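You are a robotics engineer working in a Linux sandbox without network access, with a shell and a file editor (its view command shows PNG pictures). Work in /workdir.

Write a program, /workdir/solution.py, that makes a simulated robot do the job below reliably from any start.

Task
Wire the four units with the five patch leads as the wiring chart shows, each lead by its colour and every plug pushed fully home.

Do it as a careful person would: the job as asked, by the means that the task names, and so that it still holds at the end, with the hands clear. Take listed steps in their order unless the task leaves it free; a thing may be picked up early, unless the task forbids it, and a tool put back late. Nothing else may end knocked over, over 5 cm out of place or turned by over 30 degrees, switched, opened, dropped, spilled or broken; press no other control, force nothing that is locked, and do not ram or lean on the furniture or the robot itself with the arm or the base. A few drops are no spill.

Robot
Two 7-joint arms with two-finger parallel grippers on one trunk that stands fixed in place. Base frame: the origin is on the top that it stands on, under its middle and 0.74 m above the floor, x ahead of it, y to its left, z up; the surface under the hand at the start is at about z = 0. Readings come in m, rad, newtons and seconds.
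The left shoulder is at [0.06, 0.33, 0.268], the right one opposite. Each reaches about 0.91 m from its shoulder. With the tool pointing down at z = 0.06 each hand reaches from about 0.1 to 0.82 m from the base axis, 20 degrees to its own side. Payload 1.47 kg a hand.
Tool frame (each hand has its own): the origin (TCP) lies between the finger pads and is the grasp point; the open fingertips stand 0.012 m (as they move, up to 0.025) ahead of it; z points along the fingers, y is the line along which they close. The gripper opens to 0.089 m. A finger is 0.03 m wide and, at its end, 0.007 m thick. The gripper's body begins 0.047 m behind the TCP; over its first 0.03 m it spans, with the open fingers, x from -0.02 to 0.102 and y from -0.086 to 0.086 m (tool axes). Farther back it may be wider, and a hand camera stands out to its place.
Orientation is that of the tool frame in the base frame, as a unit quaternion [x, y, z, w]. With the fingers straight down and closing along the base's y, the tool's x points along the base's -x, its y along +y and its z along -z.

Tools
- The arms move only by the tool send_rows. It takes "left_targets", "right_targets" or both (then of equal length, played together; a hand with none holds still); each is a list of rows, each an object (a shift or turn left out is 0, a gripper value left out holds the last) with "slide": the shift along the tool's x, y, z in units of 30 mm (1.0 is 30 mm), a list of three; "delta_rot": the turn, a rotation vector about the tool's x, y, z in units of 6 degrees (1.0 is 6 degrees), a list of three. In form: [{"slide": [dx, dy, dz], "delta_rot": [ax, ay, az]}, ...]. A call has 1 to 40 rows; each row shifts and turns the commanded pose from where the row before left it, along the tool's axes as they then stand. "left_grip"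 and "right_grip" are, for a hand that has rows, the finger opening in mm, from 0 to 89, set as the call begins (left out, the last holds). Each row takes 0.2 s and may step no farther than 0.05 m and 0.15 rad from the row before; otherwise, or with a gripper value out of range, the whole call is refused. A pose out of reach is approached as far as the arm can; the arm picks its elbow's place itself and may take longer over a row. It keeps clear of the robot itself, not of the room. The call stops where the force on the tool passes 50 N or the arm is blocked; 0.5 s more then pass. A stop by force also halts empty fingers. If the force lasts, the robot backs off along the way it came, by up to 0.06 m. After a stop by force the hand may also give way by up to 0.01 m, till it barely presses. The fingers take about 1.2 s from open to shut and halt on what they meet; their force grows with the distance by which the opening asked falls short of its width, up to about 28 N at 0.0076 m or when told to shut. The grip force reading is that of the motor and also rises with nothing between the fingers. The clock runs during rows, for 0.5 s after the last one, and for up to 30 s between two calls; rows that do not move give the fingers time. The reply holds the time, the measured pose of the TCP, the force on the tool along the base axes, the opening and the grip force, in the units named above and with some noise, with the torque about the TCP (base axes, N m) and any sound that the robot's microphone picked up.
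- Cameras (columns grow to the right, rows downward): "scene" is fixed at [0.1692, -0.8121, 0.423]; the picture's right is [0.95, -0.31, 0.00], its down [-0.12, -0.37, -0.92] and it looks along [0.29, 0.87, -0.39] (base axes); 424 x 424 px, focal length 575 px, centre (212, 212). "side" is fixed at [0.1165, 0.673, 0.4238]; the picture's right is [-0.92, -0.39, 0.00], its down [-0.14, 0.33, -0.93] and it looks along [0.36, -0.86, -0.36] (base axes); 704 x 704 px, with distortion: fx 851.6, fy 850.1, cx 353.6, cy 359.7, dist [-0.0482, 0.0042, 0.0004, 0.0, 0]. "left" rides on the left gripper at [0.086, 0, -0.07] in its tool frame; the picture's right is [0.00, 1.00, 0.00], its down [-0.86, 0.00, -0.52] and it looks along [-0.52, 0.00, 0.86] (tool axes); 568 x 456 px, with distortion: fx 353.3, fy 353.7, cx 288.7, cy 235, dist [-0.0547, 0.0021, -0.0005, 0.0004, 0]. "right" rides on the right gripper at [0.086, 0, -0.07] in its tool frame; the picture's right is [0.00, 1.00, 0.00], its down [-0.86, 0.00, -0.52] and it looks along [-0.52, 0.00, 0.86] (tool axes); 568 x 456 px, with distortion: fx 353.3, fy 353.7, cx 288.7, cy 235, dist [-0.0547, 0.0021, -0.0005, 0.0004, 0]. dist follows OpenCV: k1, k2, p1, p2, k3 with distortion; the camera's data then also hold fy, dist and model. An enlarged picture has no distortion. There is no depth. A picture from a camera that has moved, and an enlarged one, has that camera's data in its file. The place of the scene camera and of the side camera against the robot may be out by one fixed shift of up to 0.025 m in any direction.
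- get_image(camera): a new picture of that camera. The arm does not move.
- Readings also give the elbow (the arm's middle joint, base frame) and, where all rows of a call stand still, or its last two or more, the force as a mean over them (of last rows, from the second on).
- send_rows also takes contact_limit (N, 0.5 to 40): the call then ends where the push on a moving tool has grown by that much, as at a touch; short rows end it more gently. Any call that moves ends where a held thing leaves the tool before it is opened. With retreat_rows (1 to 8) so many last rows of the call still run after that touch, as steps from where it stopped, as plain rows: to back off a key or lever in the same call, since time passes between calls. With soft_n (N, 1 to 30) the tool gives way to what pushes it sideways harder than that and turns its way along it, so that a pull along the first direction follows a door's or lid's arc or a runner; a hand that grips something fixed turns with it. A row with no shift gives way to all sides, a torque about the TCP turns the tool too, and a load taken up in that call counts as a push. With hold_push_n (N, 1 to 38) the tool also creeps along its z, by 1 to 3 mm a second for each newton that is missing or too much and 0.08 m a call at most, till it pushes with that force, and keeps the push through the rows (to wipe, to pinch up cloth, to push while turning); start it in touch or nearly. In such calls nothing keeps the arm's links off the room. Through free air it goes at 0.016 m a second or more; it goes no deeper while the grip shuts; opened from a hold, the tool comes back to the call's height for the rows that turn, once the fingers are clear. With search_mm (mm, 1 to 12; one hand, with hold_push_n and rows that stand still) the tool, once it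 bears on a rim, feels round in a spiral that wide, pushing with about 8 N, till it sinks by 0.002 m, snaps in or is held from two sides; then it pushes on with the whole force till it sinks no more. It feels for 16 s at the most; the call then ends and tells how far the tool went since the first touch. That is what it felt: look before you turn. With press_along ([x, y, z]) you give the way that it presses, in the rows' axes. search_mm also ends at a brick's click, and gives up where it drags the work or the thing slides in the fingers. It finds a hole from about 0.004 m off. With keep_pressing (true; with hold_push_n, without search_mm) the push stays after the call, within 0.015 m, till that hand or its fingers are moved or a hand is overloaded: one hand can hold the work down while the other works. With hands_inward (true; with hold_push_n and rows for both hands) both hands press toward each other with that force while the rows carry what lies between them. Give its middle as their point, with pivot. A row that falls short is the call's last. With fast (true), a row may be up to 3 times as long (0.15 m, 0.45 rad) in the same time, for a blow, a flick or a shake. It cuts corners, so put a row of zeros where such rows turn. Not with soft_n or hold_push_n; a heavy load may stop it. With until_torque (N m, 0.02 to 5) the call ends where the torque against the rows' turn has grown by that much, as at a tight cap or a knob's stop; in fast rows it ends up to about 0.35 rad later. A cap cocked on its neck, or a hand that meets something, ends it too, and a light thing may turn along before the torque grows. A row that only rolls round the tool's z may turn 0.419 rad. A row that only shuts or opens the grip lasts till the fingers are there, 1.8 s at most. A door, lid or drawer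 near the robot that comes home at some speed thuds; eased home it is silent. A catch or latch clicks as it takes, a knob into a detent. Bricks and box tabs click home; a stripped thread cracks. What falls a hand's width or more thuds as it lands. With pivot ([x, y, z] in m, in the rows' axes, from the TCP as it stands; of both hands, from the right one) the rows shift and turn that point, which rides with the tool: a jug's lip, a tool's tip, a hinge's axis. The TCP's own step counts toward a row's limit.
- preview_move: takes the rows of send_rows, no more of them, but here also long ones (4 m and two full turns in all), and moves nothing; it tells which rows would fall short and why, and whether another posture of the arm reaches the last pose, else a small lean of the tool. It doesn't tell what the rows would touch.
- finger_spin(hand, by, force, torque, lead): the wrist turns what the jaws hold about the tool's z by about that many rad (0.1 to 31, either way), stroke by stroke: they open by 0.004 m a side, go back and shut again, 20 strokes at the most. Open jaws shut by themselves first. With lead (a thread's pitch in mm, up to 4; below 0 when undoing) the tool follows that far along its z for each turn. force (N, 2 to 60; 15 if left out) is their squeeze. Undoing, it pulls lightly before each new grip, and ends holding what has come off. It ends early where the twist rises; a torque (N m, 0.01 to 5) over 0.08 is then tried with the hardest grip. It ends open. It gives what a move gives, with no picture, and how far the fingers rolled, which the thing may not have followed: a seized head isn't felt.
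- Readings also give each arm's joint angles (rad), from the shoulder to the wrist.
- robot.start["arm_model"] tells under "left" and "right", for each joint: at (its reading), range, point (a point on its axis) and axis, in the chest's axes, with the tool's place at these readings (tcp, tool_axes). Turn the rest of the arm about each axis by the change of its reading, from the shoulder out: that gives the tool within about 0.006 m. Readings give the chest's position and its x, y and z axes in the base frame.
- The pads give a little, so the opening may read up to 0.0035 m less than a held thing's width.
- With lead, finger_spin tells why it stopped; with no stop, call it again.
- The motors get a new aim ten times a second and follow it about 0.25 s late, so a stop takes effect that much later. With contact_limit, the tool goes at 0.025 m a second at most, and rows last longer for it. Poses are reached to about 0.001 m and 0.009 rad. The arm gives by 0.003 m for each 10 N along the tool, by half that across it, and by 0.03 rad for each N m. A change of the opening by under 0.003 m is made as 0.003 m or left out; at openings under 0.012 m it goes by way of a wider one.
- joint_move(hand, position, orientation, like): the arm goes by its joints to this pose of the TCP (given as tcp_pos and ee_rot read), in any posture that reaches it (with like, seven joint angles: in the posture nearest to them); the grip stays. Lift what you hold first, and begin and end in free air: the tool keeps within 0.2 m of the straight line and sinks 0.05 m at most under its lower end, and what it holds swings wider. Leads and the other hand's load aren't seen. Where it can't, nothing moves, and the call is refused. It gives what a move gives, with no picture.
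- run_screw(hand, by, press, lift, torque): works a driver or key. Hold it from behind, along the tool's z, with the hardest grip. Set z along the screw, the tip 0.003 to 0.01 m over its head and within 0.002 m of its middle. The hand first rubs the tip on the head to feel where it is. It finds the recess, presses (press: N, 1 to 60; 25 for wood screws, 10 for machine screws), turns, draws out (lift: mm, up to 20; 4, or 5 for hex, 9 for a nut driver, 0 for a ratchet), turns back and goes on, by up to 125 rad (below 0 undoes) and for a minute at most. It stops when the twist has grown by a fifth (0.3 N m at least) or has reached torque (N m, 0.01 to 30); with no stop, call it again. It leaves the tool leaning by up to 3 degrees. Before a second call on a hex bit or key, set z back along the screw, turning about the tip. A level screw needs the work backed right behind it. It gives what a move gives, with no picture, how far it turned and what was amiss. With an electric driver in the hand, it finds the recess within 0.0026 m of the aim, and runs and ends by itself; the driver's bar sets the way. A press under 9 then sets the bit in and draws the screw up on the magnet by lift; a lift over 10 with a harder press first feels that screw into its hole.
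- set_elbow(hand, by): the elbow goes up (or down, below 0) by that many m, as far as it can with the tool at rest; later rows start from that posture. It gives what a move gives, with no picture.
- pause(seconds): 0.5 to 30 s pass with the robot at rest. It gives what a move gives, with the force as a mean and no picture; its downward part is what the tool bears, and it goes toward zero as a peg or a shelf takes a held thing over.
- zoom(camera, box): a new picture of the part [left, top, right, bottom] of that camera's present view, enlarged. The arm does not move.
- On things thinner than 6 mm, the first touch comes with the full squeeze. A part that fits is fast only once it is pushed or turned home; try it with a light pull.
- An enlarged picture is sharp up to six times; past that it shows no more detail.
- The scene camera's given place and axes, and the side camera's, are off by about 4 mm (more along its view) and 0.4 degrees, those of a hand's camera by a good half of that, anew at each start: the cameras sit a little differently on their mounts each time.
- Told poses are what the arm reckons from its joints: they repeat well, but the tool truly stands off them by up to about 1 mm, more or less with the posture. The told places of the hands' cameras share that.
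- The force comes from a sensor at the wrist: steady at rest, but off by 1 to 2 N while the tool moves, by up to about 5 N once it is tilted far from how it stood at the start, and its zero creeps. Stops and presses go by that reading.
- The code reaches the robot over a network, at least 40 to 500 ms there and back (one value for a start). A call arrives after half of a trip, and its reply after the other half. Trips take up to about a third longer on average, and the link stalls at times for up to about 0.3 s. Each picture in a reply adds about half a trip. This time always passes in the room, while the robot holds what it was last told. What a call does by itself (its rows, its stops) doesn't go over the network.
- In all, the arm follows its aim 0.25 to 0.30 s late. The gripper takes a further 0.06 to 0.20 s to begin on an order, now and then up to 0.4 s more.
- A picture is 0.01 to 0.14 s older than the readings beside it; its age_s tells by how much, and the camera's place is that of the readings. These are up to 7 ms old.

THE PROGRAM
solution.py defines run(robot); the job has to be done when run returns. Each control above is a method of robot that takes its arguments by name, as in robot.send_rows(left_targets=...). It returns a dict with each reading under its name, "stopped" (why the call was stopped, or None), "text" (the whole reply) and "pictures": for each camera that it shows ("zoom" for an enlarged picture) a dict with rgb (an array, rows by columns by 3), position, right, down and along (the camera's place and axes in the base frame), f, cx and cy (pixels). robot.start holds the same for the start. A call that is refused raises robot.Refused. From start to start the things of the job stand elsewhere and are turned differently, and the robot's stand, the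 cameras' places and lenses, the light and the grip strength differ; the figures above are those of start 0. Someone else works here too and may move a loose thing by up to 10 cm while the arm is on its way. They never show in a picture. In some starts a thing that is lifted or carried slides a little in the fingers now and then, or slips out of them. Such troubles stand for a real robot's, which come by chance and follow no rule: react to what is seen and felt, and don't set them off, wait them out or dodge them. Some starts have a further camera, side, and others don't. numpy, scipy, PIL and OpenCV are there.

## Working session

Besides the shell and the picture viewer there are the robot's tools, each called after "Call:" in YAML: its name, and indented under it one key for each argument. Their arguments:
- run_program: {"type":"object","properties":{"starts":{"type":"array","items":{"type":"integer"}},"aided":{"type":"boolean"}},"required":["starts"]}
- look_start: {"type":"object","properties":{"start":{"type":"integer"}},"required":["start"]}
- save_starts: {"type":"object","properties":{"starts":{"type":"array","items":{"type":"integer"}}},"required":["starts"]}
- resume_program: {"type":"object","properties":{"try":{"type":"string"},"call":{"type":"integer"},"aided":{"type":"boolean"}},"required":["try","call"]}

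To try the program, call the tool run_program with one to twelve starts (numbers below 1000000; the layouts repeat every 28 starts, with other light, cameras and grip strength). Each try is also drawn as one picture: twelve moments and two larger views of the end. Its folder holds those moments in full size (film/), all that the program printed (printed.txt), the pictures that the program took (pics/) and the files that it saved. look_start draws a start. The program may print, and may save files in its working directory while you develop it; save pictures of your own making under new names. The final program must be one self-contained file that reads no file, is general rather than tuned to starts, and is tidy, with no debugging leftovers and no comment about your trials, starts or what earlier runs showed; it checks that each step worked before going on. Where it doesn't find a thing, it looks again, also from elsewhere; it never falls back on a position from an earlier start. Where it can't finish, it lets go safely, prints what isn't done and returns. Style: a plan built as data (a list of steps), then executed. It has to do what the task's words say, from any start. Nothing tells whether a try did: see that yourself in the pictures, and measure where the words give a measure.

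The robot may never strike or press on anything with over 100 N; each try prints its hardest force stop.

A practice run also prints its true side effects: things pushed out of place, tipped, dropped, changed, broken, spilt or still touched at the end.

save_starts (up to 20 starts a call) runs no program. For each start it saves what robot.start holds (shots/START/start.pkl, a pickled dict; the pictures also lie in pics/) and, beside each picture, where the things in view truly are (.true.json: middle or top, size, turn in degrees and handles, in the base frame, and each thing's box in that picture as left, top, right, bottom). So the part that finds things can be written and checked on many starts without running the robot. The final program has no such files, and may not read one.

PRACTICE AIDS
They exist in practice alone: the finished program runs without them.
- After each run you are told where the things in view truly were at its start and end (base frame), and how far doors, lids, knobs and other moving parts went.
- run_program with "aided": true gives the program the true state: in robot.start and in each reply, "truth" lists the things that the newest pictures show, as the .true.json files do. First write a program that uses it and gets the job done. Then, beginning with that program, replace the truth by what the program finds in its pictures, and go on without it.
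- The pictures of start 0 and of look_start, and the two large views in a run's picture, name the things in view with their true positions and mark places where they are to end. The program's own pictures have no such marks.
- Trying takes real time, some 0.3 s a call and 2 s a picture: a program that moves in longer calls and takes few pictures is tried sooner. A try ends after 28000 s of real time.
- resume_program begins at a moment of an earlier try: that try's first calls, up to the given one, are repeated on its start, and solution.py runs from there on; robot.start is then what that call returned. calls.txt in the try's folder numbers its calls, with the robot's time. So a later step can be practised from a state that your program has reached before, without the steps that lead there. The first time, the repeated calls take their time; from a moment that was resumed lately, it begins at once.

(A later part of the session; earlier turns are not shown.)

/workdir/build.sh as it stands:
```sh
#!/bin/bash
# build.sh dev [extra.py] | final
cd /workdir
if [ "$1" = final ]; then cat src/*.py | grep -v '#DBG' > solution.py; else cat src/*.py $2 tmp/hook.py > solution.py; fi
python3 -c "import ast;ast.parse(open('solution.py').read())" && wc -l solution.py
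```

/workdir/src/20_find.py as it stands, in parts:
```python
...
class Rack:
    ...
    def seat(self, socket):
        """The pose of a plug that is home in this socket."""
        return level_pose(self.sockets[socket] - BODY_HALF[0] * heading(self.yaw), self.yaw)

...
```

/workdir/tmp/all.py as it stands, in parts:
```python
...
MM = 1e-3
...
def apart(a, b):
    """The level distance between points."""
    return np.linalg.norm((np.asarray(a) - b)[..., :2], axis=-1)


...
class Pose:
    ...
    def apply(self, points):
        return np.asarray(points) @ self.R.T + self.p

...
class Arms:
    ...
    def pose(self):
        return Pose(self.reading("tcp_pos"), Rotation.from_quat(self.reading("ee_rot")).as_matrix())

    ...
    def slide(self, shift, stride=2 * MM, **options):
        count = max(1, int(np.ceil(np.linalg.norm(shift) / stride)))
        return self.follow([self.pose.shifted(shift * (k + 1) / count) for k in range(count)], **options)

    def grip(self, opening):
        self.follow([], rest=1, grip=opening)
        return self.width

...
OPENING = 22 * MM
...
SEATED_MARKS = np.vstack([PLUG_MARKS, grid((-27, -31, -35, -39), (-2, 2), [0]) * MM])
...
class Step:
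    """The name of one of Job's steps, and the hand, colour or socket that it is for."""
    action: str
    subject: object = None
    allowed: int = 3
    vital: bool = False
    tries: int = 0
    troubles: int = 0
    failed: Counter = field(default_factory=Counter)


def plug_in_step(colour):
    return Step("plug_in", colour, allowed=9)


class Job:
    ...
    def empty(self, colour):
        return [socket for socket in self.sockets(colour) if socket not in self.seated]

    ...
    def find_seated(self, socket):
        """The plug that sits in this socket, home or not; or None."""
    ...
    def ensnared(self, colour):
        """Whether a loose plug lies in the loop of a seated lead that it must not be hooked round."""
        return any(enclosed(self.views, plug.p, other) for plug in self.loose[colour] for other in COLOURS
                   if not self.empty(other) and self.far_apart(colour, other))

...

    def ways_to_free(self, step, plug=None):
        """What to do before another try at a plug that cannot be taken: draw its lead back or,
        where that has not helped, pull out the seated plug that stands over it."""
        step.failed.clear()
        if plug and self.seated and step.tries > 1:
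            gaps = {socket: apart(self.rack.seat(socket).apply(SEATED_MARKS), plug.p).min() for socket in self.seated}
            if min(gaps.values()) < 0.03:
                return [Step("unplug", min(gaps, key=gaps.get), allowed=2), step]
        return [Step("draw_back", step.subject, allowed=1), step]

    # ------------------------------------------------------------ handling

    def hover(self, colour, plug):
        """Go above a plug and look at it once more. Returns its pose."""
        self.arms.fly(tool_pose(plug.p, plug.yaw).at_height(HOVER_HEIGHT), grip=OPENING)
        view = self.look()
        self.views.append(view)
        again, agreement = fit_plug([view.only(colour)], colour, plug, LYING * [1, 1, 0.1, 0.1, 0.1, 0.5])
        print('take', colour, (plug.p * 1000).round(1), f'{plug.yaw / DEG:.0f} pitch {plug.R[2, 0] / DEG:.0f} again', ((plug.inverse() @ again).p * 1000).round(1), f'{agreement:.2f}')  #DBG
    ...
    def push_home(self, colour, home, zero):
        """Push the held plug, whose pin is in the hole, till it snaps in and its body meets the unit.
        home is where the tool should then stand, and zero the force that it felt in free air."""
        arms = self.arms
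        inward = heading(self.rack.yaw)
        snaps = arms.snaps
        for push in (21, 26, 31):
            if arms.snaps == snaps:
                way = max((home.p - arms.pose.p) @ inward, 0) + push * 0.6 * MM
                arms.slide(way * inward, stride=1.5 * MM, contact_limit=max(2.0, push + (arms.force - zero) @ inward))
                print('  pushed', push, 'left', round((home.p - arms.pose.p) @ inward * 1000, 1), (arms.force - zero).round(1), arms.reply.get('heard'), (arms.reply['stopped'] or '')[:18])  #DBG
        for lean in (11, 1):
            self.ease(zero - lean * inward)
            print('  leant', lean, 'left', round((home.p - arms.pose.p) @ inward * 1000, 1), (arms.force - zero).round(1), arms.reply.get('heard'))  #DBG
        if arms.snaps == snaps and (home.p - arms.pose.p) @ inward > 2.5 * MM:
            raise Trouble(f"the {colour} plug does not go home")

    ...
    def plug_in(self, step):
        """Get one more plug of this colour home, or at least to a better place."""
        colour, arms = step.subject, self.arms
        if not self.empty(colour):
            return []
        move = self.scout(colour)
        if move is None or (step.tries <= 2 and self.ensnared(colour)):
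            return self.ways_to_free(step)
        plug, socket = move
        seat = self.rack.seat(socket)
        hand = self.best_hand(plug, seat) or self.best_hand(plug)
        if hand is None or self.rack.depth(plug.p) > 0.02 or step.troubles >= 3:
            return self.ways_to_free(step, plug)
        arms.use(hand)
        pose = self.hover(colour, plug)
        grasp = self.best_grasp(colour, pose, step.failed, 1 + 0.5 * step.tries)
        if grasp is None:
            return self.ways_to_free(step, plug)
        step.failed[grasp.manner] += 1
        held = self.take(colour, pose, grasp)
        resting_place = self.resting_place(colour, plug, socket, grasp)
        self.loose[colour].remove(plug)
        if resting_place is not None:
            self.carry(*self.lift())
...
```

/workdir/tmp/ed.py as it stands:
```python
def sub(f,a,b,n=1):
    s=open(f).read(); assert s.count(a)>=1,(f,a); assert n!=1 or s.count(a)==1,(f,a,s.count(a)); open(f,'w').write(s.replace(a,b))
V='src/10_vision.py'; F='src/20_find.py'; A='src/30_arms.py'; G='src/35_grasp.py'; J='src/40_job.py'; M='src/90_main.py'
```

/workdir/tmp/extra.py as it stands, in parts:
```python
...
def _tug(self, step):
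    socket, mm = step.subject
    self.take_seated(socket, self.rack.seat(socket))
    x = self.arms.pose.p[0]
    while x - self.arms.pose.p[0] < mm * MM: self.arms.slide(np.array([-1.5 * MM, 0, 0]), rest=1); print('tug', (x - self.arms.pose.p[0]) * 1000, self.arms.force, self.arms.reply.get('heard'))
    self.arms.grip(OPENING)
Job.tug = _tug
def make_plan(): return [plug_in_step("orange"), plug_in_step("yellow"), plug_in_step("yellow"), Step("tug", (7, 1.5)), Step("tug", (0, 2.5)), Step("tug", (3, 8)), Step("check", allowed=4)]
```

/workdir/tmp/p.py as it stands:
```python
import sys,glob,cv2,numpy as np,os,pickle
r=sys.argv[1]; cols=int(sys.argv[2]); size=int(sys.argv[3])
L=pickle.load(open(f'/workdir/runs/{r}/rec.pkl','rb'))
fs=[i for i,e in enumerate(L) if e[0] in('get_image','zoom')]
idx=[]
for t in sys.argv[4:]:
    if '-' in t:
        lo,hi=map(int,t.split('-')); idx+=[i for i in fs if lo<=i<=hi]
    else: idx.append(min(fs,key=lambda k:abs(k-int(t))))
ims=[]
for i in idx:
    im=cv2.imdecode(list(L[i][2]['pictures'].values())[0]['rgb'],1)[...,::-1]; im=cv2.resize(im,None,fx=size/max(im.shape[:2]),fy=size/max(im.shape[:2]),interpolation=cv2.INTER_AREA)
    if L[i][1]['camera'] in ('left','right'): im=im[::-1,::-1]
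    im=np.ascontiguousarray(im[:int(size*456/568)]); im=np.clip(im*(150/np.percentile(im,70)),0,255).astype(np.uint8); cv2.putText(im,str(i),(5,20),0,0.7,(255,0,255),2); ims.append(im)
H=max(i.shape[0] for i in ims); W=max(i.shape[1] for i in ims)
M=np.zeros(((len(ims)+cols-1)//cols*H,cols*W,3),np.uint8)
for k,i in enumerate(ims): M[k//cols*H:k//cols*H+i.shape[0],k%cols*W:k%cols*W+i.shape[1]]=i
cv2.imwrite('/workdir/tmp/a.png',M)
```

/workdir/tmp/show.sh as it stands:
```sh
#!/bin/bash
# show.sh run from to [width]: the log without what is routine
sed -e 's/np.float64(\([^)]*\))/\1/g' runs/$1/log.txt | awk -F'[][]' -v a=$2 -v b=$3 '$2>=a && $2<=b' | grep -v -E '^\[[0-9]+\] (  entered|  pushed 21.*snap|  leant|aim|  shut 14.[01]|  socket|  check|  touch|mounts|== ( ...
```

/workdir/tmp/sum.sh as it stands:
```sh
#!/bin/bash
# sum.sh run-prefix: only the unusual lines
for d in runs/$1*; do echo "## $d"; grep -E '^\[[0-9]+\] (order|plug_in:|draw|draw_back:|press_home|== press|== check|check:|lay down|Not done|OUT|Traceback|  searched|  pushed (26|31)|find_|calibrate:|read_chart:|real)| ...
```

```bash
cd /workdir; tmp/show.sh 017_start26 0 700 150 | grep -v '^\[[0-9]*\] loose' | head -150
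```

```text
[0] == plug_in orange 1 797.3
[31] == draw_back orange 1 842.5
[33] draw orange [263. 164.   2.] [285. 164.   2.] [-110.  -14.    0.] right
[39]   drawn [-11.8  -2.4   0.5] [ 1.9 -0.4  0.6]
[40] == plug_in orange 2 862.5
[71] == draw_back orange 1 909.0
[73] draw orange [260. 164.   2.] [286. 164.   2.] [-110.  -14.    0.] right
[79]   drawn [-13.6  -2.6   0.6] [ 1.7 -0.6  0.7]
[80] == plug_in orange 3 929.7
[111] == draw_back orange 1 975.1
[113] draw orange [260. 164.   2.] [286. 164.   2.] [-110.  -14.    0.] right
[120]   drawn [-12.7  -2.4   0.3] [ 1.6 -0.7  0.5]
[121] == plug_in orange 4 995.3
[138] take orange [437.1 177.1   6.9] -7 pitch -1 again [-2.5  3.  -0. ] 0.16
[138] plug_in: the orange plug is no longer where it was seen
[139] == plug_in orange 5 1023.6
[145] take orange [437.1 177.1   6.9] -7 pitch -1 again [-5.5  3.3 -0. ] 0.19
[145] plug_in: the orange plug is no longer where it was seen
[146] == plug_in orange 6 1032.4
[180] == draw_back orange 1 1077.5
[182] draw orange [259. 163.   2.] [285. 163.   2.] [-110.  -13.    0.] right
[188]   drawn [-12.2  -2.4   1.3] [ 1.8 -0.6  0.5]
[189] == plug_in orange 7 1097.5
[220] == draw_back orange 1 1144.2
[222] draw orange [259. 163.   2.] [285. 163.   2.] [-110.  -13.    0.] right
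[228]   drawn [-11.9  -2.1   0.9] [ 2.1 -0.8  0.9]
[229] == plug_in orange 8 1163.3
[260] == draw_back orange 1 1207.9
[262] draw orange [259. 163.   2.] [285. 163.   2.] [-110.  -13.    0.] right
[268]   drawn [-11.9  -2.7   1.2] [ 1.8 -0.9  0.7]
[269] == plug_in orange 9 1227.7
[284] == draw_back orange 1 1251.4
[286] draw orange [258. 162.   2.] [284. 162.   2.] [-110.  -12.    0.] right
[292]   drawn [-11.5  -3.1   0.7] [ 1.9 -0.5  0.9]
[293] == plug_in yellow 1 1271.5
[299] take yellow [433.7 180.8   5.2] 24 pitch 3 again [ 0.2 -0.1  0. ] 0.83
[299]   grasp [10.0, 22.0, 1.5] entry [-26, -12] sweep 0.98 plain 1.90
[300] plug_in: the fingers meet something at the yellow plug
[301] == plug_in yellow 2 1288.4
[307] take yellow [433.8 180.6   6.3] 24 pitch 3 again [-0.1  0.1  0. ] 0.80
[307]   grasp [10.0, 22.0, 1.5] entry [24, 22] sweep 0.43 plain 1.90
[308] plug_in: the fingers meet something at the yellow plug
[309] == plug_in yellow 3 1304.5
[315] take yellow [433.9 180.6   6.6] 24 pitch 1 again [-0.5 -0.1  0. ] 0.87
[315]   grasp [22.0, 22.0, 1.5] entry [0, -22] sweep 1.58 plain 4.97
[316] plug_in: the fingers meet something at the yellow plug
[317] == plug_in yellow 4 1321.4
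[321] == draw_back yellow 1 1325.3
[324] draw yellow [244. 154.   2.] [286. 162.   2.] [-110.  -12.    0.] right
[324] draw_back: a seated lead lies in the way of the yellow one
[324] == plug_in yellow 5 1333.2
[330] take yellow [432.8 180.3   4.9] 24 pitch 1 again [ 0.4 -0.4  0. ] 0.83
[330]   grasp [6.0, 17.5, 1.5] entry [-26, -12] sweep 1.04 plain 1.90
[331] plug_in: the fingers meet something at the yellow plug
[332] == plug_in yellow 6 1351.1
[338] take yellow [432.9 180.5   5.3] 24 pitch 0 again [ 0.  -0.9  0. ] 0.87
[338]   grasp [6.0, 17.5, 1.5] entry [24, 22] sweep 0.93 plain 1.90
[339] plug_in: the fingers meet something at the yellow plug
[340] == plug_in yellow 7 1367.6
[346] take yellow [433.  180.2   5.1] 24 pitch 1 again [ 0.3 -0.3  0. ] 0.87
[346]   grasp [22.0, 17.5, 1.5] entry [0, -22] sweep 1.78 plain 4.98
[347] plug_in: the fingers meet something at the yellow plug
[348] == plug_in yellow 8 1383.1
[352] == draw_back yellow 1 1387.5
[354] draw yellow [244. 154.   2.] [286. 162.   2.] [-110.  -12.    0.] right
[354] draw_back: a seated lead lies in the way of the yellow one
[354] == plug_in yellow 9 1391.0
[360] take yellow [433.  180.2   5.5] 24 pitch -0 again [ 0.5 -0.3  0. ] 0.80
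[360]   grasp [10.0, 17.5, 1.5] entry [-26, -12] sweep 0.93 plain 1.90
[361] plug_in: the fingers meet something at the yellow plug
[362] == plug_in yellow 1 1408.5
[368] take yellow [432.9 180.4   5.5] 24 pitch 1 again [ 0.2 -0.4  0. ] 0.83
[368]   grasp [10.0, 17.5, 1.5] entry [-26, -12] sweep 0.93 plain 1.90
[369] plug_in: the fingers meet something at the yellow plug
[370] == plug_in yellow 2 1425.6
[376] take yellow [432.9 180.1   5. ] 24 pitch -0 again [ 0.3 -0.3  0. ] 0.83
[376]   grasp [6.0, 17.5, 5.0] entry [24, 22] sweep 0.94 plain 1.90
[377] plug_in: the fingers meet something at the yellow plug
[378] == plug_in yellow 3 1442.4
[384] take yellow [433.  180.1   4.7] 24 pitch 0 again [ 1.  -0.3  0. ] 0.83
[384]   grasp [22.0, 17.5, 1.5] entry [0, -22] sweep 1.65 plain 5.02
[385] plug_in: the fingers meet something at the yellow plug
[386] == plug_in yellow 4 1458.2
[390] == draw_back yellow 1 1462.9
[392] draw yellow [244. 155.   2.] [286. 163.   2.] [-110.  -13.    0.] right
[392] draw_back: a seated lead lies in the way of the yellow one
[392] == plug_in yellow 5 1466.5
[398] take yellow [432.9 180.4   5.2] 24 pitch 1 again [ 0.4 -0.6  0. ] 0.87
[398]   grasp [22.0, 22.0, 1.5] entry [0, -12] sweep 1.42 plain 4.93
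[399] plug_in: the fingers meet something at the yellow plug
[400] == plug_in yellow 6 1483.2
[406] take yellow [432.8 180.1   6.1] 24 pitch 3 again [ 0.2 -0.3  0. ] 0.80
[406]   grasp [22.0, 17.5, 1.5] entry [24, -12] sweep 1.37 plain 4.98
[407] plug_in: the fingers meet something at the yellow plug
[408] == plug_in yellow 7 1496.5
[414] take yellow [432.8 180.    5.5] 23 pitch 0 again [ 0.7 -0.   0. ] 0.80
[414]   grasp [10.0, 17.5, 1.5] entry [-26, -12] sweep 0.79 plain 1.90
[415] plug_in: the fingers meet something at the yellow plug
[416] == plug_in yellow 8 1513.3
[420] == draw_back yellow 1 1517.6
[422] draw yellow [244. 155.   2.] [286. 163.   2.] [-110.  -13.    0.] right
[422] draw_back: a seated lead lies in the way of the yellow one
[422] == plug_in yellow 9 1521.0
[428] take yellow [432.9 180.3   4.8] 24 pitch 0 again [ 0.7 -0.4  0. ] 0.77
[428]   grasp [10.0, 17.5, 1.5] entry [-26, -12] sweep 0.93 plain 1.90
[429] plug_in: the fingers meet something at the yellow plug
[430] == tug  1 1538.5
[434]   shut 0.0 [ 0.2 -0.1  0.1]
[435] tug: the fingers shut to 0.0 mm at the yellow plug
[436] == tug  2 1553.0
[439]   shut 0.0 [ 0.2  0.  -0.2]
[440] tug: the fingers shut to 0.0 mm at the yellow plug
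[441] == tug  3 1563.5
[444]   shut 0.0 [ 0.1  0.  -0.1]
[445] tug: the fingers shut to 0.0 mm at the yellow plug
[446] == tug  1 1574.2
[451] tug 0.09999999999998899 [ 2.1 -1.7 -0.2] None
[452] tug 0.19999999999997797 [ 6.5 -2.7 -0.1] None
[453] tug 1.1999999999999789 [ 6.6 -2.7 -0.3] None
[454] tug 2.3999999999999577 [ 6.8 -1.8 -0.3] None
[455] tug 7.299999999999973 [ 2.3 -0.5 -0.2] None
[456] == tug  1 1591.1
[459]   shut 0.0 [-0.1 -0.1 -0.1]
[460] tug: the fingers shut to 0.0 mm at the yellow plug
[461] == tug  2 1602.8
[464]   shut 0.0 [-0.3 -0.1  0. ]
[465] tug: the fingers shut to 0.0 mm at the yellow plug
[466] == tug  3 1613.5
[469]   shut 0.0 [0.1 0.  0.1]
[470] tug: the fingers shut to 0.0 mm at the yellow plug
[471] == check  1 1624.3
[501] == press_home  1 1662.3
[506]   pushed 21 left -0.4 [ 7.5 -2.2  0. ] None stopped in row 10 
[507]   pushed 26 left -1.2 [-23.6   5.4  10.4] None 
[508]   pushed 31 left -3.8 [-0.7  0.5  0.8] None stopped in row 5 (
[517] == plug_in yellow 1 1690.1
[523] take yellow [432.8 180.1   5.8] 24 pitch 2 again [ 0.2 -0.6  0. ] 0.53
[523]   grasp [6.0, 22.0, 1.5] entry [0, 0]  inf plain inf
[523] == draw_back yellow 1 1697.0
[525] draw yellow [244. 155.   2.] [286. 159.   2.] [-110.   -9.    0.] right
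[525] draw_back: a seated lead lies in the way of the yellow one
[525] == plug_in yellow 2 1699.8
[531] take yellow [432.7 180.1   5.7] 24 pitch 1 again [ 0.4 -0.6  0. ] 0.50
[531]   grasp [6.0, 22.0, 1.5] entry [0, 0]  inf plain inf
[531] == unplug  1 1707.1
[537] lay down at [316. 168.   7.] 0.059
[540] == plug_in yellow 3 1732.8
[546] take yellow [433.4 180.    5.5] 25 pitch 2 again [-0.3 -0.4  0. ] 0.95
[551] lay down at [230. -50.   7.] 0.000
[554] == plug_in yellow 4 1771.6
```

```bash
cd /workdir; tmp/show.sh 017_start26 554 700 150; grep -E '^\[(50[0-9]|51[0-6])\]' runs/017_start26/log.txt | cut -c1-150 | tail -14; python3 tmp/p.py 017_start26 3 560 537 544 558 562 590 594
```

```text
[554] == plug_in yellow 4 1771.6
[558] loose o(370 162 6 14) y(345 169 5 33)(230 -50 7 -0)
[562] loose o(370 162 6 15) y(345 169 6 34)(230 -50 7 -0)
[564] take yellow [345.  169.1   5.9] 34 pitch 2 again [-0.2 -0.1  0. ] 0.98
[564]   grasp [-20.0, 22.0, 1.5] entry [34, 0]  1.71 plain 5.10
[569] lay down at [265. 199.   7.] 0.058
[572] == plug_in yellow 5 1812.2
[576] loose o(326 155 9 -11) y(271 195 7 27)(230 -50 7 -0)
[578] take yellow [270.6 194.7   7.1] 27 pitch -7 again [ 0.1 -0.3  0. ] 1.00
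[578]   grasp [4.0, 17.5, 5.0] entry [0, 0]  0.19 plain 1.90
[594] == plug_in yellow 1 1860.1
[599] loose o(356 109 7 98) y(253 -104 6 -55)
[603] loose o(355 109 8 96) y(253 -103 7 -55)
[605] take yellow [ 252.6 -103.5    6.5] -55 pitch 0 again [ 0.7 -0.7  0. ] 1.00
[605]   grasp [6.0, 22.0, 1.5] entry [0, 0]  0.02 plain 0.02
[608] OUT OF TIME
[608] real 986 cpu 65 pictures 206
[501]   socket 9 [ 0.6  0.1 -0. ] [1.0, 0.74, 0.52]
[501]   check 9 right 3.51
[501] == press_home  1 1662.3
[505]   shut 14.0 [ 0.  -0.1  0. ]
[506]   pushed 21 left -0.4 [ 7.5 -2.2  0. ] None stopped in row 10 
[507]   pushed 26 left -1.2 [-23.6   5.4  10.4] None 
[508]   pushed 31 left -3.8 [-0.7  0.5  0.8] None stopped in row 5 (
[511]   leant 11 left -3.8 [-9.9  0.   0.9] None
[513]   leant 1 left -3.8 [-2.4 -1.  -1.4] None
```

View /workdir/tmp/a.png

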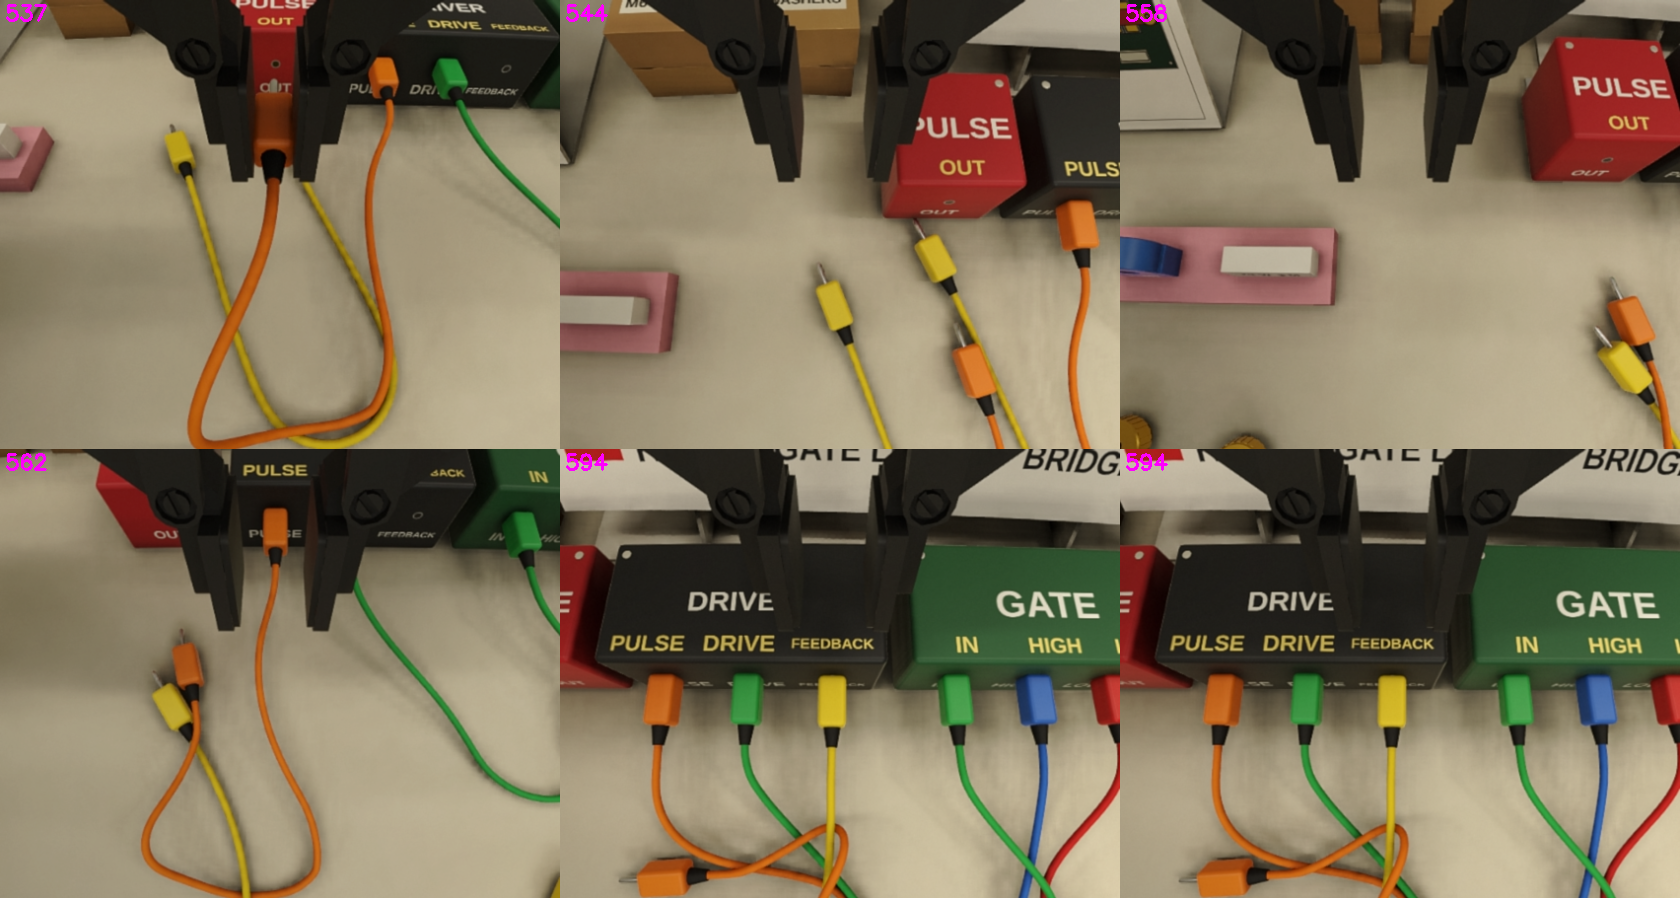

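```bash
cd /workdir; python3 - <<'E'
exec(open('tmp/ed.py').read())
sub(J,"""    troubles: int = 0
""","""    troubles: int = 0
    freeings: int = 0
""")
s=open(J).read()
a=s.index("    def ways_to_free("); b=s.index("    # ------------------------------------------------------------ handling")
s=s[:a]+'''    def beneath(self, plug, sockets):
        """Those of these sockets whose plug, once seated, keeps the fingers from this loose one."""
        return [socket for socket in sockets if apart(self.rack.seat(socket).apply(SEATED_MARKS), plug.p).min() < 0.023]

    def in_the_way(self, colour, plug, socket):
        """The leads that would end up with a plug beneath this lead's, if this plug went to that socket next."""
        return [other for other, known in self.loose.items()
                if any(self.beneath(each, [socket] if other == colour else self.empty(colour))
                       for each in known if each is not plug)]

    def ways_to_free(self, step, plug=None):
        """What to do before another try at a plug that cannot be taken: draw its lead back or,
        where that has not helped, pull out the seated plug that stands over it."""
        step.failed.clear()
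        step.freeings += 1
        if plug and step.freeings > 2 and (over := self.beneath(plug, self.seated)):
            return [Step("unplug", over[0], allowed=2), step]
        return [draw_step(step.subject), step]

'''+s[b:]
open(J,'w').write(s)
sub(J,'''    return Step("plug_in", colour, allowed=9)
''','''    return Step("plug_in", colour, allowed=10)


def draw_step(colour):
    return Step("draw_back", colour, allowed=1)
''')
sub(J,"(step.tries <= 2 and self.ensnared(colour))","(step.freeings < 2 and self.ensnared(colour))")
sub(J,"""        plug, socket = move
""","""        plug, socket = move
        if step.tries == 1 and (others := self.in_the_way(colour, plug, socket)):
            return [*map(draw_step, others), step]
""")
sub(J,"1 + 0.5 * step.tries","1.5 + 0.5 * step.freeings")
sub(J,"""        self.arms.grip(OPENING)
        plug = self.find_seated(socket)
        if plug is None:
""","""        self.seated[socket] = self.arms.hand, np.inf
        self.arms.grip(OPENING)
        plug = self.find_seated(socket)
        if plug is None:
            del self.seated[socket]
""")
sub(J,"""            if arms.snaps == snaps:
                way = max((home.p - arms.pose.p) @ inward, 0) + push * 0.6 * MM
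                arms.slide(way * inward, stride=1.5 * MM, contact_limit=max(2.0, push + (arms.force - zero) @ inward))
""","""            gap = (home.p - arms.pose.p) @ inward
            if arms.snaps == snaps and gap > -MM:
                arms.slide((gap + push * 0.6 * MM) * inward, stride=1.5 * MM,
                           contact_limit=max(2.0, push + (arms.force - zero) @ inward))
""")
E
sed -i 's/|== press|/|== press|== unplug|unplug:|/' tmp/sum.sh; ./build.sh dev
```

```text
1522 solution.py
```

Call:
run_program:
  starts: [26,25,27,22,24,10,15,7,13,6]

```text
start 26: the program ran to its end; ended at 1104 s after 560 calls; force stops 0; side effects: patch red is still touched; picture: runs/018_start26/film.png
truly, at the start (base frame, m): orange patch lead middle [0.299, 0.049, 0.003]; orange patch plug middle [0.405, 0.089, 0.007], turned -77.0 degrees; orange patch plug middle [0.419, 0.025, 0.007], turned -78.0 degrees; green patch lead middle [0.261, -0.121, 0.003]; green patch plug middle [0.38, -0.118, 0.007], turned -104.0 degrees; green patch plug middle [0.362, -0.182, 0.007], turned -105.0 degrees; yellow patch lead middle [0.319, 0.167, 0.003]; yellow patch plug middle [0.411, 0.242, 0.007], turned -67.0 degrees; yellow patch plug middle [0.437, 0.182, 0.007], turned -67.0 degrees; blue patch lead middle [0.265, -0.259, 0.003]; blue patch plug middle [0.379, -0.225, 0.007], turned -90.0 degrees; blue patch plug middle [0.379, -0.291, 0.007], turned -90.0 degrees; red patch lead middle [0.25, -0.051, 0.004]; red patch plug middle [0.344, 0.01, 0.007], turned -71.0 degrees; red patch plug middle [0.363, -0.016, 0.007], turned -61.0 degrees; small parts carton middle [0.575, 0.258, 0.045], turned -88.0 degrees
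truly, at the end (base frame, m): orange patch lead middle [0.34, 0.156, 0.02]; orange patch plug middle [0.45, 0.178, 0.036], turned -90.0 degrees; orange patch plug middle [0.45, 0.108, 0.036], turned -90.0 degrees; green patch lead middle [0.348, -0.019, 0.014]; green patch plug middle [0.45, 0.064, 0.036], turned -90.0 degrees; green patch plug middle [0.45, -0.044, 0.036], turned -89.0 degrees; yellow patch lead middle [0.35, -0.088, 0.02]; yellow patch plug middle [0.45, 0.02, 0.036], turned -90.0 degrees; yellow patch plug middle [0.45, -0.196, 0.036], turned -91.0 degrees; blue patch lead middle [0.342, -0.155, 0.017]; blue patch plug middle [0.45, -0.088, 0.036], turned -89.0 degrees; blue patch plug middle [0.444, -0.239, 0.035], turned -92.0 degrees; red patch lead middle [0.399, -0.159, 0.027]; red patch plug middle [0.45, -0.132, 0.036], turned -90.0 degrees; red patch plug middle [0.45, -0.283, 0.036], turned -92.0 degrees; brass thumb nut middle [0.297, 0.379, 0.009], turned -90.0 degrees
[560] OUT OF TIME
[560] real 1168 cpu 36 pictures 158

start 25: the program ran to its end; ended at 651 s after 327 calls; force stops 0; side effects: none; picture: runs/018_start25/film.png
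truly, at the start (base frame, m): orange patch lead middle [0.31, 0.014, 0.003]; orange patch plug middle [0.427, 0.032, 0.007], turned -97.0 degrees; orange patch plug middle [0.419, -0.033, 0.007], turned -97.0 degrees; green patch lead middle [0.26, -0.232, 0.003]; green patch plug middle [0.356, -0.172, 0.007], turned -76.0 degrees; green patch plug middle [0.385, -0.236, 0.007], turned -81.0 degrees; yellow patch lead middle [0.388, 0.25, 0.003]; yellow patch plug middle [0.51, 0.237, 0.007], turned -119.0 degrees; yellow patch plug middle [0.478, 0.179, 0.007], turned -119.0 degrees; blue patch lead middle [0.294, -0.367, 0.003]; blue patch plug middle [0.385, -0.29, 0.007], turned -66.0 degrees; blue patch plug middle [0.412, -0.35, 0.007], turned -66.0 degrees; red patch lead middle [0.265, -0.138, 0.003]; red patch plug middle [0.35, -0.051, 0.007], turned -59.0 degrees; red patch plug middle [0.377, -0.11, 0.007], turned -63.0 degrees; small parts carton middle [0.575, 0.208, 0.045], turned -88.0 degrees
truly, at the end (base frame, m): orange patch lead middle [0.361, 0.042, 0.023]; orange patch plug middle [0.45, 0.128, 0.036], turned -90.0 degrees; orange patch plug middle [0.45, 0.058, 0.036], turned -90.0 degrees; green patch lead middle [0.385, -0.101, 0.03]; green patch plug middle [0.45, 0.014, 0.036], turned -89.0 degrees; green patch plug middle [0.45, -0.094, 0.036], turned -89.0 degrees; yellow patch lead middle [0.357, -0.118, 0.02]; yellow patch plug middle [0.45, -0.03, 0.036], turned -91.0 degrees; yellow patch plug middle [0.451, -0.246, 0.036], turned -90.0 degrees; blue patch lead middle [0.342, -0.215, 0.017]; blue patch plug middle [0.451, -0.138, 0.036], turned -90.0 degrees; blue patch plug middle [0.45, -0.29, 0.036], turned -90.0 degrees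; red patch lead middle [0.342, -0.256, 0.018]; red patch plug middle [0.451, -0.182, 0.036], turned -90.0 degrees; red patch plug middle [0.451, -0.334, 0.036], turned -90.0 degrees; brass thumb nut middle [0.305, 0.395, 0.009], turned -90.0 degrees
[326]   check 2 left 0.05
[327] real 678 cpu 23 pictures 89

start 27: the program ran to its end; ended at 666 s after 311 calls; force stops 0; side effects: none; picture: runs/018_start27/film.png
truly, at the start (base frame, m): orange patch lead middle [0.287, 0.076, 0.003]; orange patch plug middle [0.404, 0.098, 0.007], turned -96.0 degrees; orange patch plug middle [0.397, 0.032, 0.007], turned -96.0 degrees; green patch lead middle [0.305, -0.235, 0.003]; green patch plug middle [0.386, -0.149, 0.007], turned -59.0 degrees; green patch plug middle [0.42, -0.206, 0.007], turned -59.0 degrees; yellow patch lead middle [0.379, 0.314, 0.003]; yellow patch plug middle [0.503, 0.302, 0.007], turned -128.0 degrees; yellow patch plug middle [0.463, 0.25, 0.007], turned -128.0 degrees; blue patch lead middle [0.263, -0.357, 0.003]; blue patch plug middle [0.362, -0.291, 0.007], turned -73.0 degrees; blue patch plug middle [0.382, -0.354, 0.007], turned -73.0 degrees; red patch lead middle [0.264, -0.029, 0.003]; red patch plug middle [0.38, -0.002, 0.007], turned -93.0 degrees; red patch plug middle [0.377, -0.068, 0.007], turned -93.0 degrees; wiring chart middle [0.643, -0.037, 0.148], turned -91.0 degrees
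truly, at the end (base frame, m): orange patch lead middle [0.338, 0.141, 0.019]; orange patch plug middle [0.45, 0.178, 0.036], turned -90.0 degrees; orange patch plug middle [0.45, 0.108, 0.036], turned -90.0 degrees; green patch lead middle [0.377, -0.049, 0.03]; green patch plug middle [0.45, 0.064, 0.036], turned -89.0 degrees; green patch plug middle [0.45, -0.044, 0.036], turned -89.0 degrees; yellow patch lead middle [0.351, -0.097, 0.025]; yellow patch plug middle [0.45, 0.02, 0.036], turned -90.0 degrees; yellow patch plug middle [0.451, -0.196, 0.036], turned -90.0 degrees; blue patch lead middle [0.346, -0.18, 0.017]; blue patch plug middle [0.451, -0.088, 0.036], turned -90.0 degrees; blue patch plug middle [0.451, -0.24, 0.036], turned -90.0 degrees; red patch lead middle [0.343, -0.2, 0.018]; red patch plug middle [0.451, -0.132, 0.036], turned -90.0 degrees; red patch plug middle [0.451, -0.284, 0.036], turned -90.0 degrees; brass thumb nut middle [0.297, 0.379, 0.009], turned -90.0 degrees
[310]   check 2 left -0.17
[311] real 660 cpu 22 pictures 88

start 22: the program ran to its end; ended at 706 s after 316 calls; force stops 0; side effects: none; picture: runs/018_start22/film.png
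truly, at the start (base frame, m): orange patch lead middle [0.294, 0.051, 0.003]; orange patch plug middle [0.408, 0.096, 0.007], turned -83.0 degrees; orange patch plug middle [0.408, 0.031, 0.007], turned -85.0 degrees; green patch lead middle [0.244, -0.12, 0.004]; green patch plug middle [0.362, -0.129, 0.007], turned -110.0 degrees; green patch plug middle [0.339, -0.19, 0.007], turned -112.0 degrees; yellow patch lead middle [0.217, 0.107, 0.003]; yellow patch plug middle [0.302, 0.189, 0.007], turned -62.0 degrees; yellow patch plug middle [0.333, 0.131, 0.007], turned -62.0 degrees; blue patch lead middle [0.266, -0.204, 0.003]; blue patch plug middle [0.378, -0.244, 0.007], turned -126.0 degrees; blue patch plug middle [0.34, -0.298, 0.007], turned -126.0 degrees; red patch lead middle [0.266, -0.048, 0.004]; red patch plug middle [0.37, -0.013, 0.007], turned -91.0 degrees; red patch plug middle [0.389, -0.075, 0.007], turned -93.0 degrees; wiring chart middle [0.647, -0.05, 0.148], turned -90.0 degrees
truly, at the end (base frame, m): orange patch lead middle [0.339, 0.13, 0.019]; orange patch plug middle [0.45, 0.178, 0.036], turned -90.0 degrees; orange patch plug middle [0.45, 0.108, 0.036], turned -90.0 degrees; green patch lead middle [0.343, 0.031, 0.019]; green patch plug middle [0.45, 0.064, 0.036], turned -90.0 degrees; green patch plug middle [0.45, -0.044, 0.036], turned -89.0 degrees; yellow patch lead middle [0.349, -0.087, 0.021]; yellow patch plug middle [0.45, 0.02, 0.036], turned -90.0 degrees; yellow patch plug middle [0.451, -0.196, 0.036], turned -90.0 degrees; blue patch lead middle [0.342, -0.163, 0.019]; blue patch plug middle [0.451, -0.088, 0.036], turned -90.0 degrees; blue patch plug middle [0.451, -0.24, 0.036], turned -90.0 degrees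; red patch lead middle [0.41, -0.143, 0.032]; red patch plug middle [0.45, -0.132, 0.036], turned -91.0 degrees; red patch plug middle [0.45, -0.283, 0.036], turned -92.0 degrees; brass thumb nut middle [0.297, 0.379, 0.009], turned -90.0 degrees
[315]   check 9 right -0.48
[316] real 763 cpu 23 pictures 83

start 24: the program ran to its end; ended at 1101 s after 621 calls; force stops 1, the hardest at 60 N; side effects: none; picture: runs/018_start24/film.png
truly, at the start (base frame, m): orange patch lead middle [0.3, 0.073, 0.003]; orange patch plug middle [0.418, 0.091, 0.007], turned -97.0 degrees; orange patch plug middle [0.409, 0.026, 0.007], turned -97.0 degrees; green patch lead middle [0.222, -0.236, 0.003]; green patch plug middle [0.308, -0.155, 0.007], turned -61.0 degrees; green patch plug middle [0.34, -0.213, 0.007], turned -63.0 degrees; yellow patch lead middle [0.281, 0.166, 0.003]; yellow patch plug middle [0.374, 0.24, 0.007], turned -68.0 degrees; yellow patch plug middle [0.399, 0.179, 0.007], turned -68.0 degrees; blue patch lead middle [0.27, -0.319, 0.003]; blue patch plug middle [0.385, -0.283, 0.007], turned -89.0 degrees; blue patch plug middle [0.384, -0.349, 0.007], turned -90.0 degrees; red patch lead middle [0.213, -0.032, 0.003]; red patch plug middle [0.324, 0.012, 0.007], turned -84.0 degrees; red patch plug middle [0.33, -0.054, 0.007], turned -84.0 degrees; small parts carton middle [0.575, 0.258, 0.045], turned -88.0 degrees
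truly, at the end (base frame, m): orange patch lead middle [0.331, 0.086, 0.018]; orange patch plug middle [0.426, 0.108, 0.048], turned -105.0 degrees; orange patch plug middle [0.448, 0.108, 0.035], turned -90.0 degrees; green patch lead middle [0.384, -0.052, 0.031]; green patch plug middle [0.45, 0.064, 0.036], turned -89.0 degrees; green patch plug middle [0.45, -0.044, 0.036], turned -90.0 degrees; yellow patch lead middle [0.349, -0.087, 0.023]; yellow patch plug middle [0.45, 0.02, 0.036], turned -90.0 degrees; yellow patch plug middle [0.451, -0.196, 0.036], turned -90.0 degrees; blue patch lead middle [0.342, -0.165, 0.017]; blue patch plug middle [0.451, -0.088, 0.036], turned -90.0 degrees; blue patch plug middle [0.451, -0.24, 0.036], turned -90.0 degrees; red patch lead middle [0.342, -0.207, 0.019]; red patch plug middle [0.451, -0.132, 0.036], turned -90.0 degrees; red patch plug middle [0.451, -0.284, 0.036], turned -90.0 degrees; brass thumb nut middle [0.297, 0.379, 0.009], turned -90.0 degrees
[621] OUT OF TIME
[621] real 1049 cpu 36 pictures 207

start 10: the program ran to its end; ended at 743 s after 385 calls; force stops 0; side effects: none; picture: runs/018_start10/film.png
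truly, at the start (base frame, m): orange patch lead middle [0.308, 0.107, 0.006]; orange patch plug middle [0.429, 0.108, 0.007], turned -113.0 degrees; orange patch plug middle [0.403, 0.047, 0.007], turned -112.0 degrees; green patch lead middle [0.225, -0.166, 0.003]; green patch plug middle [0.343, -0.153, 0.007], turned -100.0 degrees; green patch plug middle [0.332, -0.218, 0.007], turned -100.0 degrees; yellow patch lead middle [0.221, 0.052, 0.004]; yellow patch plug middle [0.307, 0.135, 0.007], turned -63.0 degrees; yellow patch plug middle [0.338, 0.076, 0.007], turned -63.0 degrees; blue patch lead middle [0.322, -0.269, 0.003]; blue patch plug middle [0.412, -0.187, 0.007], turned -69.0 degrees; blue patch plug middle [0.435, -0.249, 0.007], turned -69.0 degrees; red patch lead middle [0.254, 0.009, 0.004]; red patch plug middle [0.37, -0.019, 0.007], turned -118.0 degrees; red patch plug middle [0.338, -0.076, 0.007], turned -121.0 degrees; small parts carton middle [0.575, 0.258, 0.045], turned -88.0 degrees
truly, at the end (base frame, m): orange patch lead middle [0.346, 0.113, 0.021]; orange patch plug middle [0.45, 0.178, 0.036], turned -90.0 degrees; orange patch plug middle [0.45, 0.108, 0.036], turned -90.0 degrees; green patch lead middle [0.339, 0.006, 0.017]; green patch plug middle [0.45, 0.064, 0.036], turned -90.0 degrees; green patch plug middle [0.45, -0.044, 0.036], turned -90.0 degrees; yellow patch lead middle [0.42, -0.105, 0.029]; yellow patch plug middle [0.45, 0.02, 0.036], turned 96.0 degrees; yellow patch plug middle [0.451, -0.196, 0.036], turned 90.0 degrees; blue patch lead middle [0.343, -0.17, 0.018]; blue patch plug middle [0.45, -0.088, 0.036], turned -90.0 degrees; blue patch plug middle [0.451, -0.24, 0.036], turned -90.0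 degrees; red patch lead middle [0.348, -0.217, 0.018]; red patch plug middle [0.45, -0.132, 0.036], turned -91.0 degrees; red patch plug middle [0.45, -0.284, 0.036], turned -90.0 degrees; brass thumb nut middle [0.297, 0.379, 0.009], turned -90.0 degrees
[384]   check 9 right -0.7
[385] real 819 cpu 33 pictures 111

start 15: the program ran to its end; ended at 1079 s after 534 calls; force stops 0; side effects: none; picture: runs/018_start15/film.png
truly, at the start (base frame, m): orange patch lead middle [0.321, -0.02, 0.004]; orange patch plug middle [0.423, 0.014, 0.007], turned -89.0 degrees; orange patch plug middle [0.424, -0.052, 0.007], turned -89.0 degrees; green patch lead middle [0.156, -0.082, 0.003]; green patch plug middle [0.272, -0.055, 0.007], turned -93.0 degrees; green patch plug middle [0.269, -0.121, 0.007], turned -93.0 degrees; yellow patch lead middle [0.306, 0.259, 0.003]; yellow patch plug middle [0.425, 0.26, 0.007], turned -105.0 degrees; yellow patch plug middle [0.407, 0.197, 0.007], turned -105.0 degrees; blue patch lead middle [0.224, -0.265, 0.003]; blue patch plug middle [0.343, -0.273, 0.007], turned -110.0 degrees; blue patch plug middle [0.32, -0.335, 0.007], turned -110.0 degrees; red patch lead middle [0.221, 0.029, 0.003]; red patch plug middle [0.334, 0.067, 0.007], turned -88.0 degrees; red patch plug middle [0.337, 0.001, 0.007], turned -88.0 degrees; wiring chart middle [0.647, -0.056, 0.148], turned -90.0 degrees
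truly, at the end (base frame, m): orange patch lead middle [0.348, 0.138, 0.016]; orange patch plug middle [0.45, 0.178, 0.036], turned -90.0 degrees; orange patch plug middle [0.45, 0.108, 0.036], turned -89.0 degrees; green patch lead middle [0.339, 0.009, 0.017]; green patch plug middle [0.45, 0.064, 0.036], turned -90.0 degrees; green patch plug middle [0.45, -0.044, 0.036], turned -90.0 degrees; yellow patch lead middle [0.352, -0.073, 0.023]; yellow patch plug middle [0.45, 0.02, 0.036], turned -90.0 degrees; yellow patch plug middle [0.45, -0.196, 0.036], turned -91.0 degrees; blue patch lead middle [0.342, -0.164, 0.018]; blue patch plug middle [0.451, -0.088, 0.036], turned -90.0 degrees; blue patch plug middle [0.451, -0.24, 0.036], turned -90.0 degrees; red patch lead middle [0.342, -0.207, 0.019]; red patch plug middle [0.45, -0.132, 0.036], turned -90.0 degrees; red patch plug middle [0.451, -0.284, 0.036], turned -90.0 degrees; brass thumb nut middle [0.297, 0.379, 0.009], turned -90.0 degrees
[533]   check 9 right 0.06
[534] real 1008 cpu 36 pictures 158

start 7: the program ran to its end; ended at 996 s after 516 calls; force stops 0; side effects: none; picture: runs/018_start7/film.png
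truly, at the start (base frame, m): orange patch lead middle [0.3, 0.092, 0.004]; orange patch plug middle [0.417, 0.115, 0.007], turned -100.0 degrees; orange patch plug middle [0.405, 0.05, 0.007], turned -100.0 degrees; green patch lead middle [0.22, -0.155, 0.003]; green patch plug middle [0.337, -0.136, 0.007], turned -97.0 degrees; green patch plug middle [0.329, -0.202, 0.007], turned -97.0 degrees; yellow patch lead middle [0.295, 0.229, 0.003]; yellow patch plug middle [0.414, 0.233, 0.007], turned -104.0 degrees; yellow patch plug middle [0.398, 0.169, 0.007], turned -104.0 degrees; blue patch lead middle [0.251, -0.285, 0.003]; blue patch plug middle [0.369, -0.272, 0.007], turned -100.0 degrees; blue patch plug middle [0.358, -0.337, 0.007], turned -100.0 degrees; red patch lead middle [0.225, 0.092, 0.003]; red patch plug middle [0.34, 0.063, 0.007], turned -120.0 degrees; red patch plug middle [0.307, 0.006, 0.007], turned -120.0 degrees; small parts carton middle [0.575, 0.258, 0.045], turned -88.0 degrees
truly, at the end (base frame, m): orange patch lead middle [0.342, 0.14, 0.017]; orange patch plug middle [0.45, 0.178, 0.036], turned -90.0 degrees; orange patch plug middle [0.45, 0.108, 0.036], turned -90.0 degrees; green patch lead middle [0.343, -0.007, 0.019]; green patch plug middle [0.45, 0.064, 0.036], turned -89.0 degrees; green patch plug middle [0.45, -0.044, 0.036], turned -91.0 degrees; yellow patch lead middle [0.36, -0.065, 0.023]; yellow patch plug middle [0.45, 0.02, 0.036], turned -90.0 degrees; yellow patch plug middle [0.451, -0.196, 0.036], turned -90.0 degrees; blue patch lead middle [0.347, -0.158, 0.014]; blue patch plug middle [0.45, -0.088, 0.036], turned -90.0 degrees; blue patch plug middle [0.451, -0.24, 0.036], turned -90.0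 degrees; red patch lead middle [0.351, -0.179, 0.02]; red patch plug middle [0.45, -0.132, 0.036], turned -90.0 degrees; red patch plug middle [0.45, -0.284, 0.036], turned -91.0 degrees; brass thumb nut middle [0.297, 0.379, 0.009], turned -90.0 degrees
[515]   check 1 left -0.16
[516] real 1036 cpu 36 pictures 154

start 13: the program ran to its end; ended at 1043 s after 587 calls; force stops 1, the hardest at 75 N; side effects: none; picture: runs/018_start13/film.png
truly, at the start (base frame, m): orange patch lead middle [0.317, 0.021, 0.003]; orange patch plug middle [0.402, 0.104, 0.007], turned -61.0 degrees; orange patch plug middle [0.433, 0.046, 0.007], turned -61.0 degrees; green patch lead middle [0.155, -0.125, 0.003]; green patch plug middle [0.25, -0.054, 0.007], turned -70.0 degrees; green patch plug middle [0.273, -0.116, 0.007], turned -70.0 degrees; yellow patch lead middle [0.212, 0.192, 0.003]; yellow patch plug middle [0.329, 0.214, 0.007], turned -96.0 degrees; yellow patch plug middle [0.322, 0.148, 0.007], turned -96.0 degrees; blue patch lead middle [0.314, -0.349, 0.003]; blue patch plug middle [0.404, -0.272, 0.007], turned -66.0 degrees; blue patch plug middle [0.431, -0.332, 0.007], turned -66.0 degrees; red patch lead middle [0.273, -0.031, 0.007]; red patch plug middle [0.391, -0.025, 0.007], turned -105.0 degrees; red patch plug middle [0.374, -0.089, 0.007], turned -105.0 degrees; small parts carton middle [0.575, 0.258, 0.045], turned -88.0 degrees
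truly, at the end (base frame, m): orange patch lead middle [0.338, 0.144, 0.018]; orange patch plug middle [0.45, 0.178, 0.036], turned -90.0 degrees; orange patch plug middle [0.45, 0.108, 0.036], turned -90.0 degrees; green patch lead middle [0.34, 0.007, 0.018]; green patch plug middle [0.45, 0.064, 0.036], turned -90.0 degrees; green patch plug middle [0.45, -0.044, 0.036], turned -90.0 degrees; yellow patch lead middle [0.349, -0.09, 0.022]; yellow patch plug middle [0.45, 0.02, 0.036], turned -89.0 degrees; yellow patch plug middle [0.45, -0.196, 0.036], turned -90.0 degrees; blue patch lead middle [0.344, -0.178, 0.018]; blue patch plug middle [0.45, -0.088, 0.036], turned -90.0 degrees; blue patch plug middle [0.45, -0.24, 0.036], turned -90.0 degrees; red patch lead middle [0.343, -0.199, 0.019]; red patch plug middle [0.45, -0.132, 0.036], turned -90.0 degrees; red patch plug middle [0.45, -0.284, 0.036], turned -90.0 degrees; brass thumb nut middle [0.297, 0.379, 0.009], turned -90.0 degrees
[586]   check 9 right 0.08
[587] real 1014 cpu 38 pictures 165

start 6: the program ran to its end; ended at 822 s after 452 calls; force stops 0; side effects: none; picture: runs/018_start6/film.png
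truly, at the start (base frame, m): orange patch lead middle [0.262, 0.104, 0.003]; orange patch plug middle [0.38, 0.117, 0.007], turned -100.0 degrees; orange patch plug middle [0.368, 0.052, 0.007], turned -100.0 degrees; green patch lead middle [0.152, -0.107, 0.004]; green patch plug middle [0.263, -0.06, 0.007], turned -84.0 degrees; green patch plug middle [0.27, -0.141, 0.007], turned -90.0 degrees; yellow patch lead middle [0.268, 0.262, 0.003]; yellow patch plug middle [0.383, 0.292, 0.007], turned -92.0 degrees; yellow patch plug middle [0.381, 0.226, 0.007], turned -92.0 degrees; blue patch lead middle [0.267, -0.333, 0.003]; blue patch plug middle [0.361, -0.26, 0.007], turned -68.0 degrees; blue patch plug middle [0.385, -0.321, 0.007], turned -68.0 degrees; red patch lead middle [0.254, -0.144, 0.003]; red patch plug middle [0.339, -0.061, 0.007], turned -64.0 degrees; red patch plug middle [0.37, -0.12, 0.007], turned -62.0 degrees; wiring chart middle [0.595, -0.043, 0.148], turned -89.0 degrees
truly, at the end (base frame, m): orange patch lead middle [0.288, 0.141, 0.018]; orange patch plug middle [0.4, 0.178, 0.036], turned -90.0 degrees; orange patch plug middle [0.4, 0.108, 0.036], turned -90.0 degrees; green patch lead middle [0.289, 0.011, 0.018]; green patch plug middle [0.4, 0.064, 0.036], turned -90.0 degrees; green patch plug middle [0.4, -0.044, 0.036], turned -90.0 degrees; yellow patch lead middle [0.3, -0.088, 0.021]; yellow patch plug middle [0.4, 0.02, 0.036], turned -90.0 degrees; yellow patch plug middle [0.401, -0.196, 0.036], turned -90.0 degrees; blue patch lead middle [0.294, -0.168, 0.018]; blue patch plug middle [0.401, -0.088, 0.036], turned -90.0 degrees; blue patch plug middle [0.401, -0.24, 0.036], turned -90.0 degrees; red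 patch lead middle [0.292, -0.207, 0.017]; red patch plug middle [0.401, -0.132, 0.036], turned -90.0 degrees; red patch plug middle [0.401, -0.284, 0.036], turned -90.0 degrees; brass thumb nut middle [0.247, 0.379, 0.009], turned -90.0 degrees
[451]   check 4 left -0.06
[452] real 844 cpu 30 pictures 134
```

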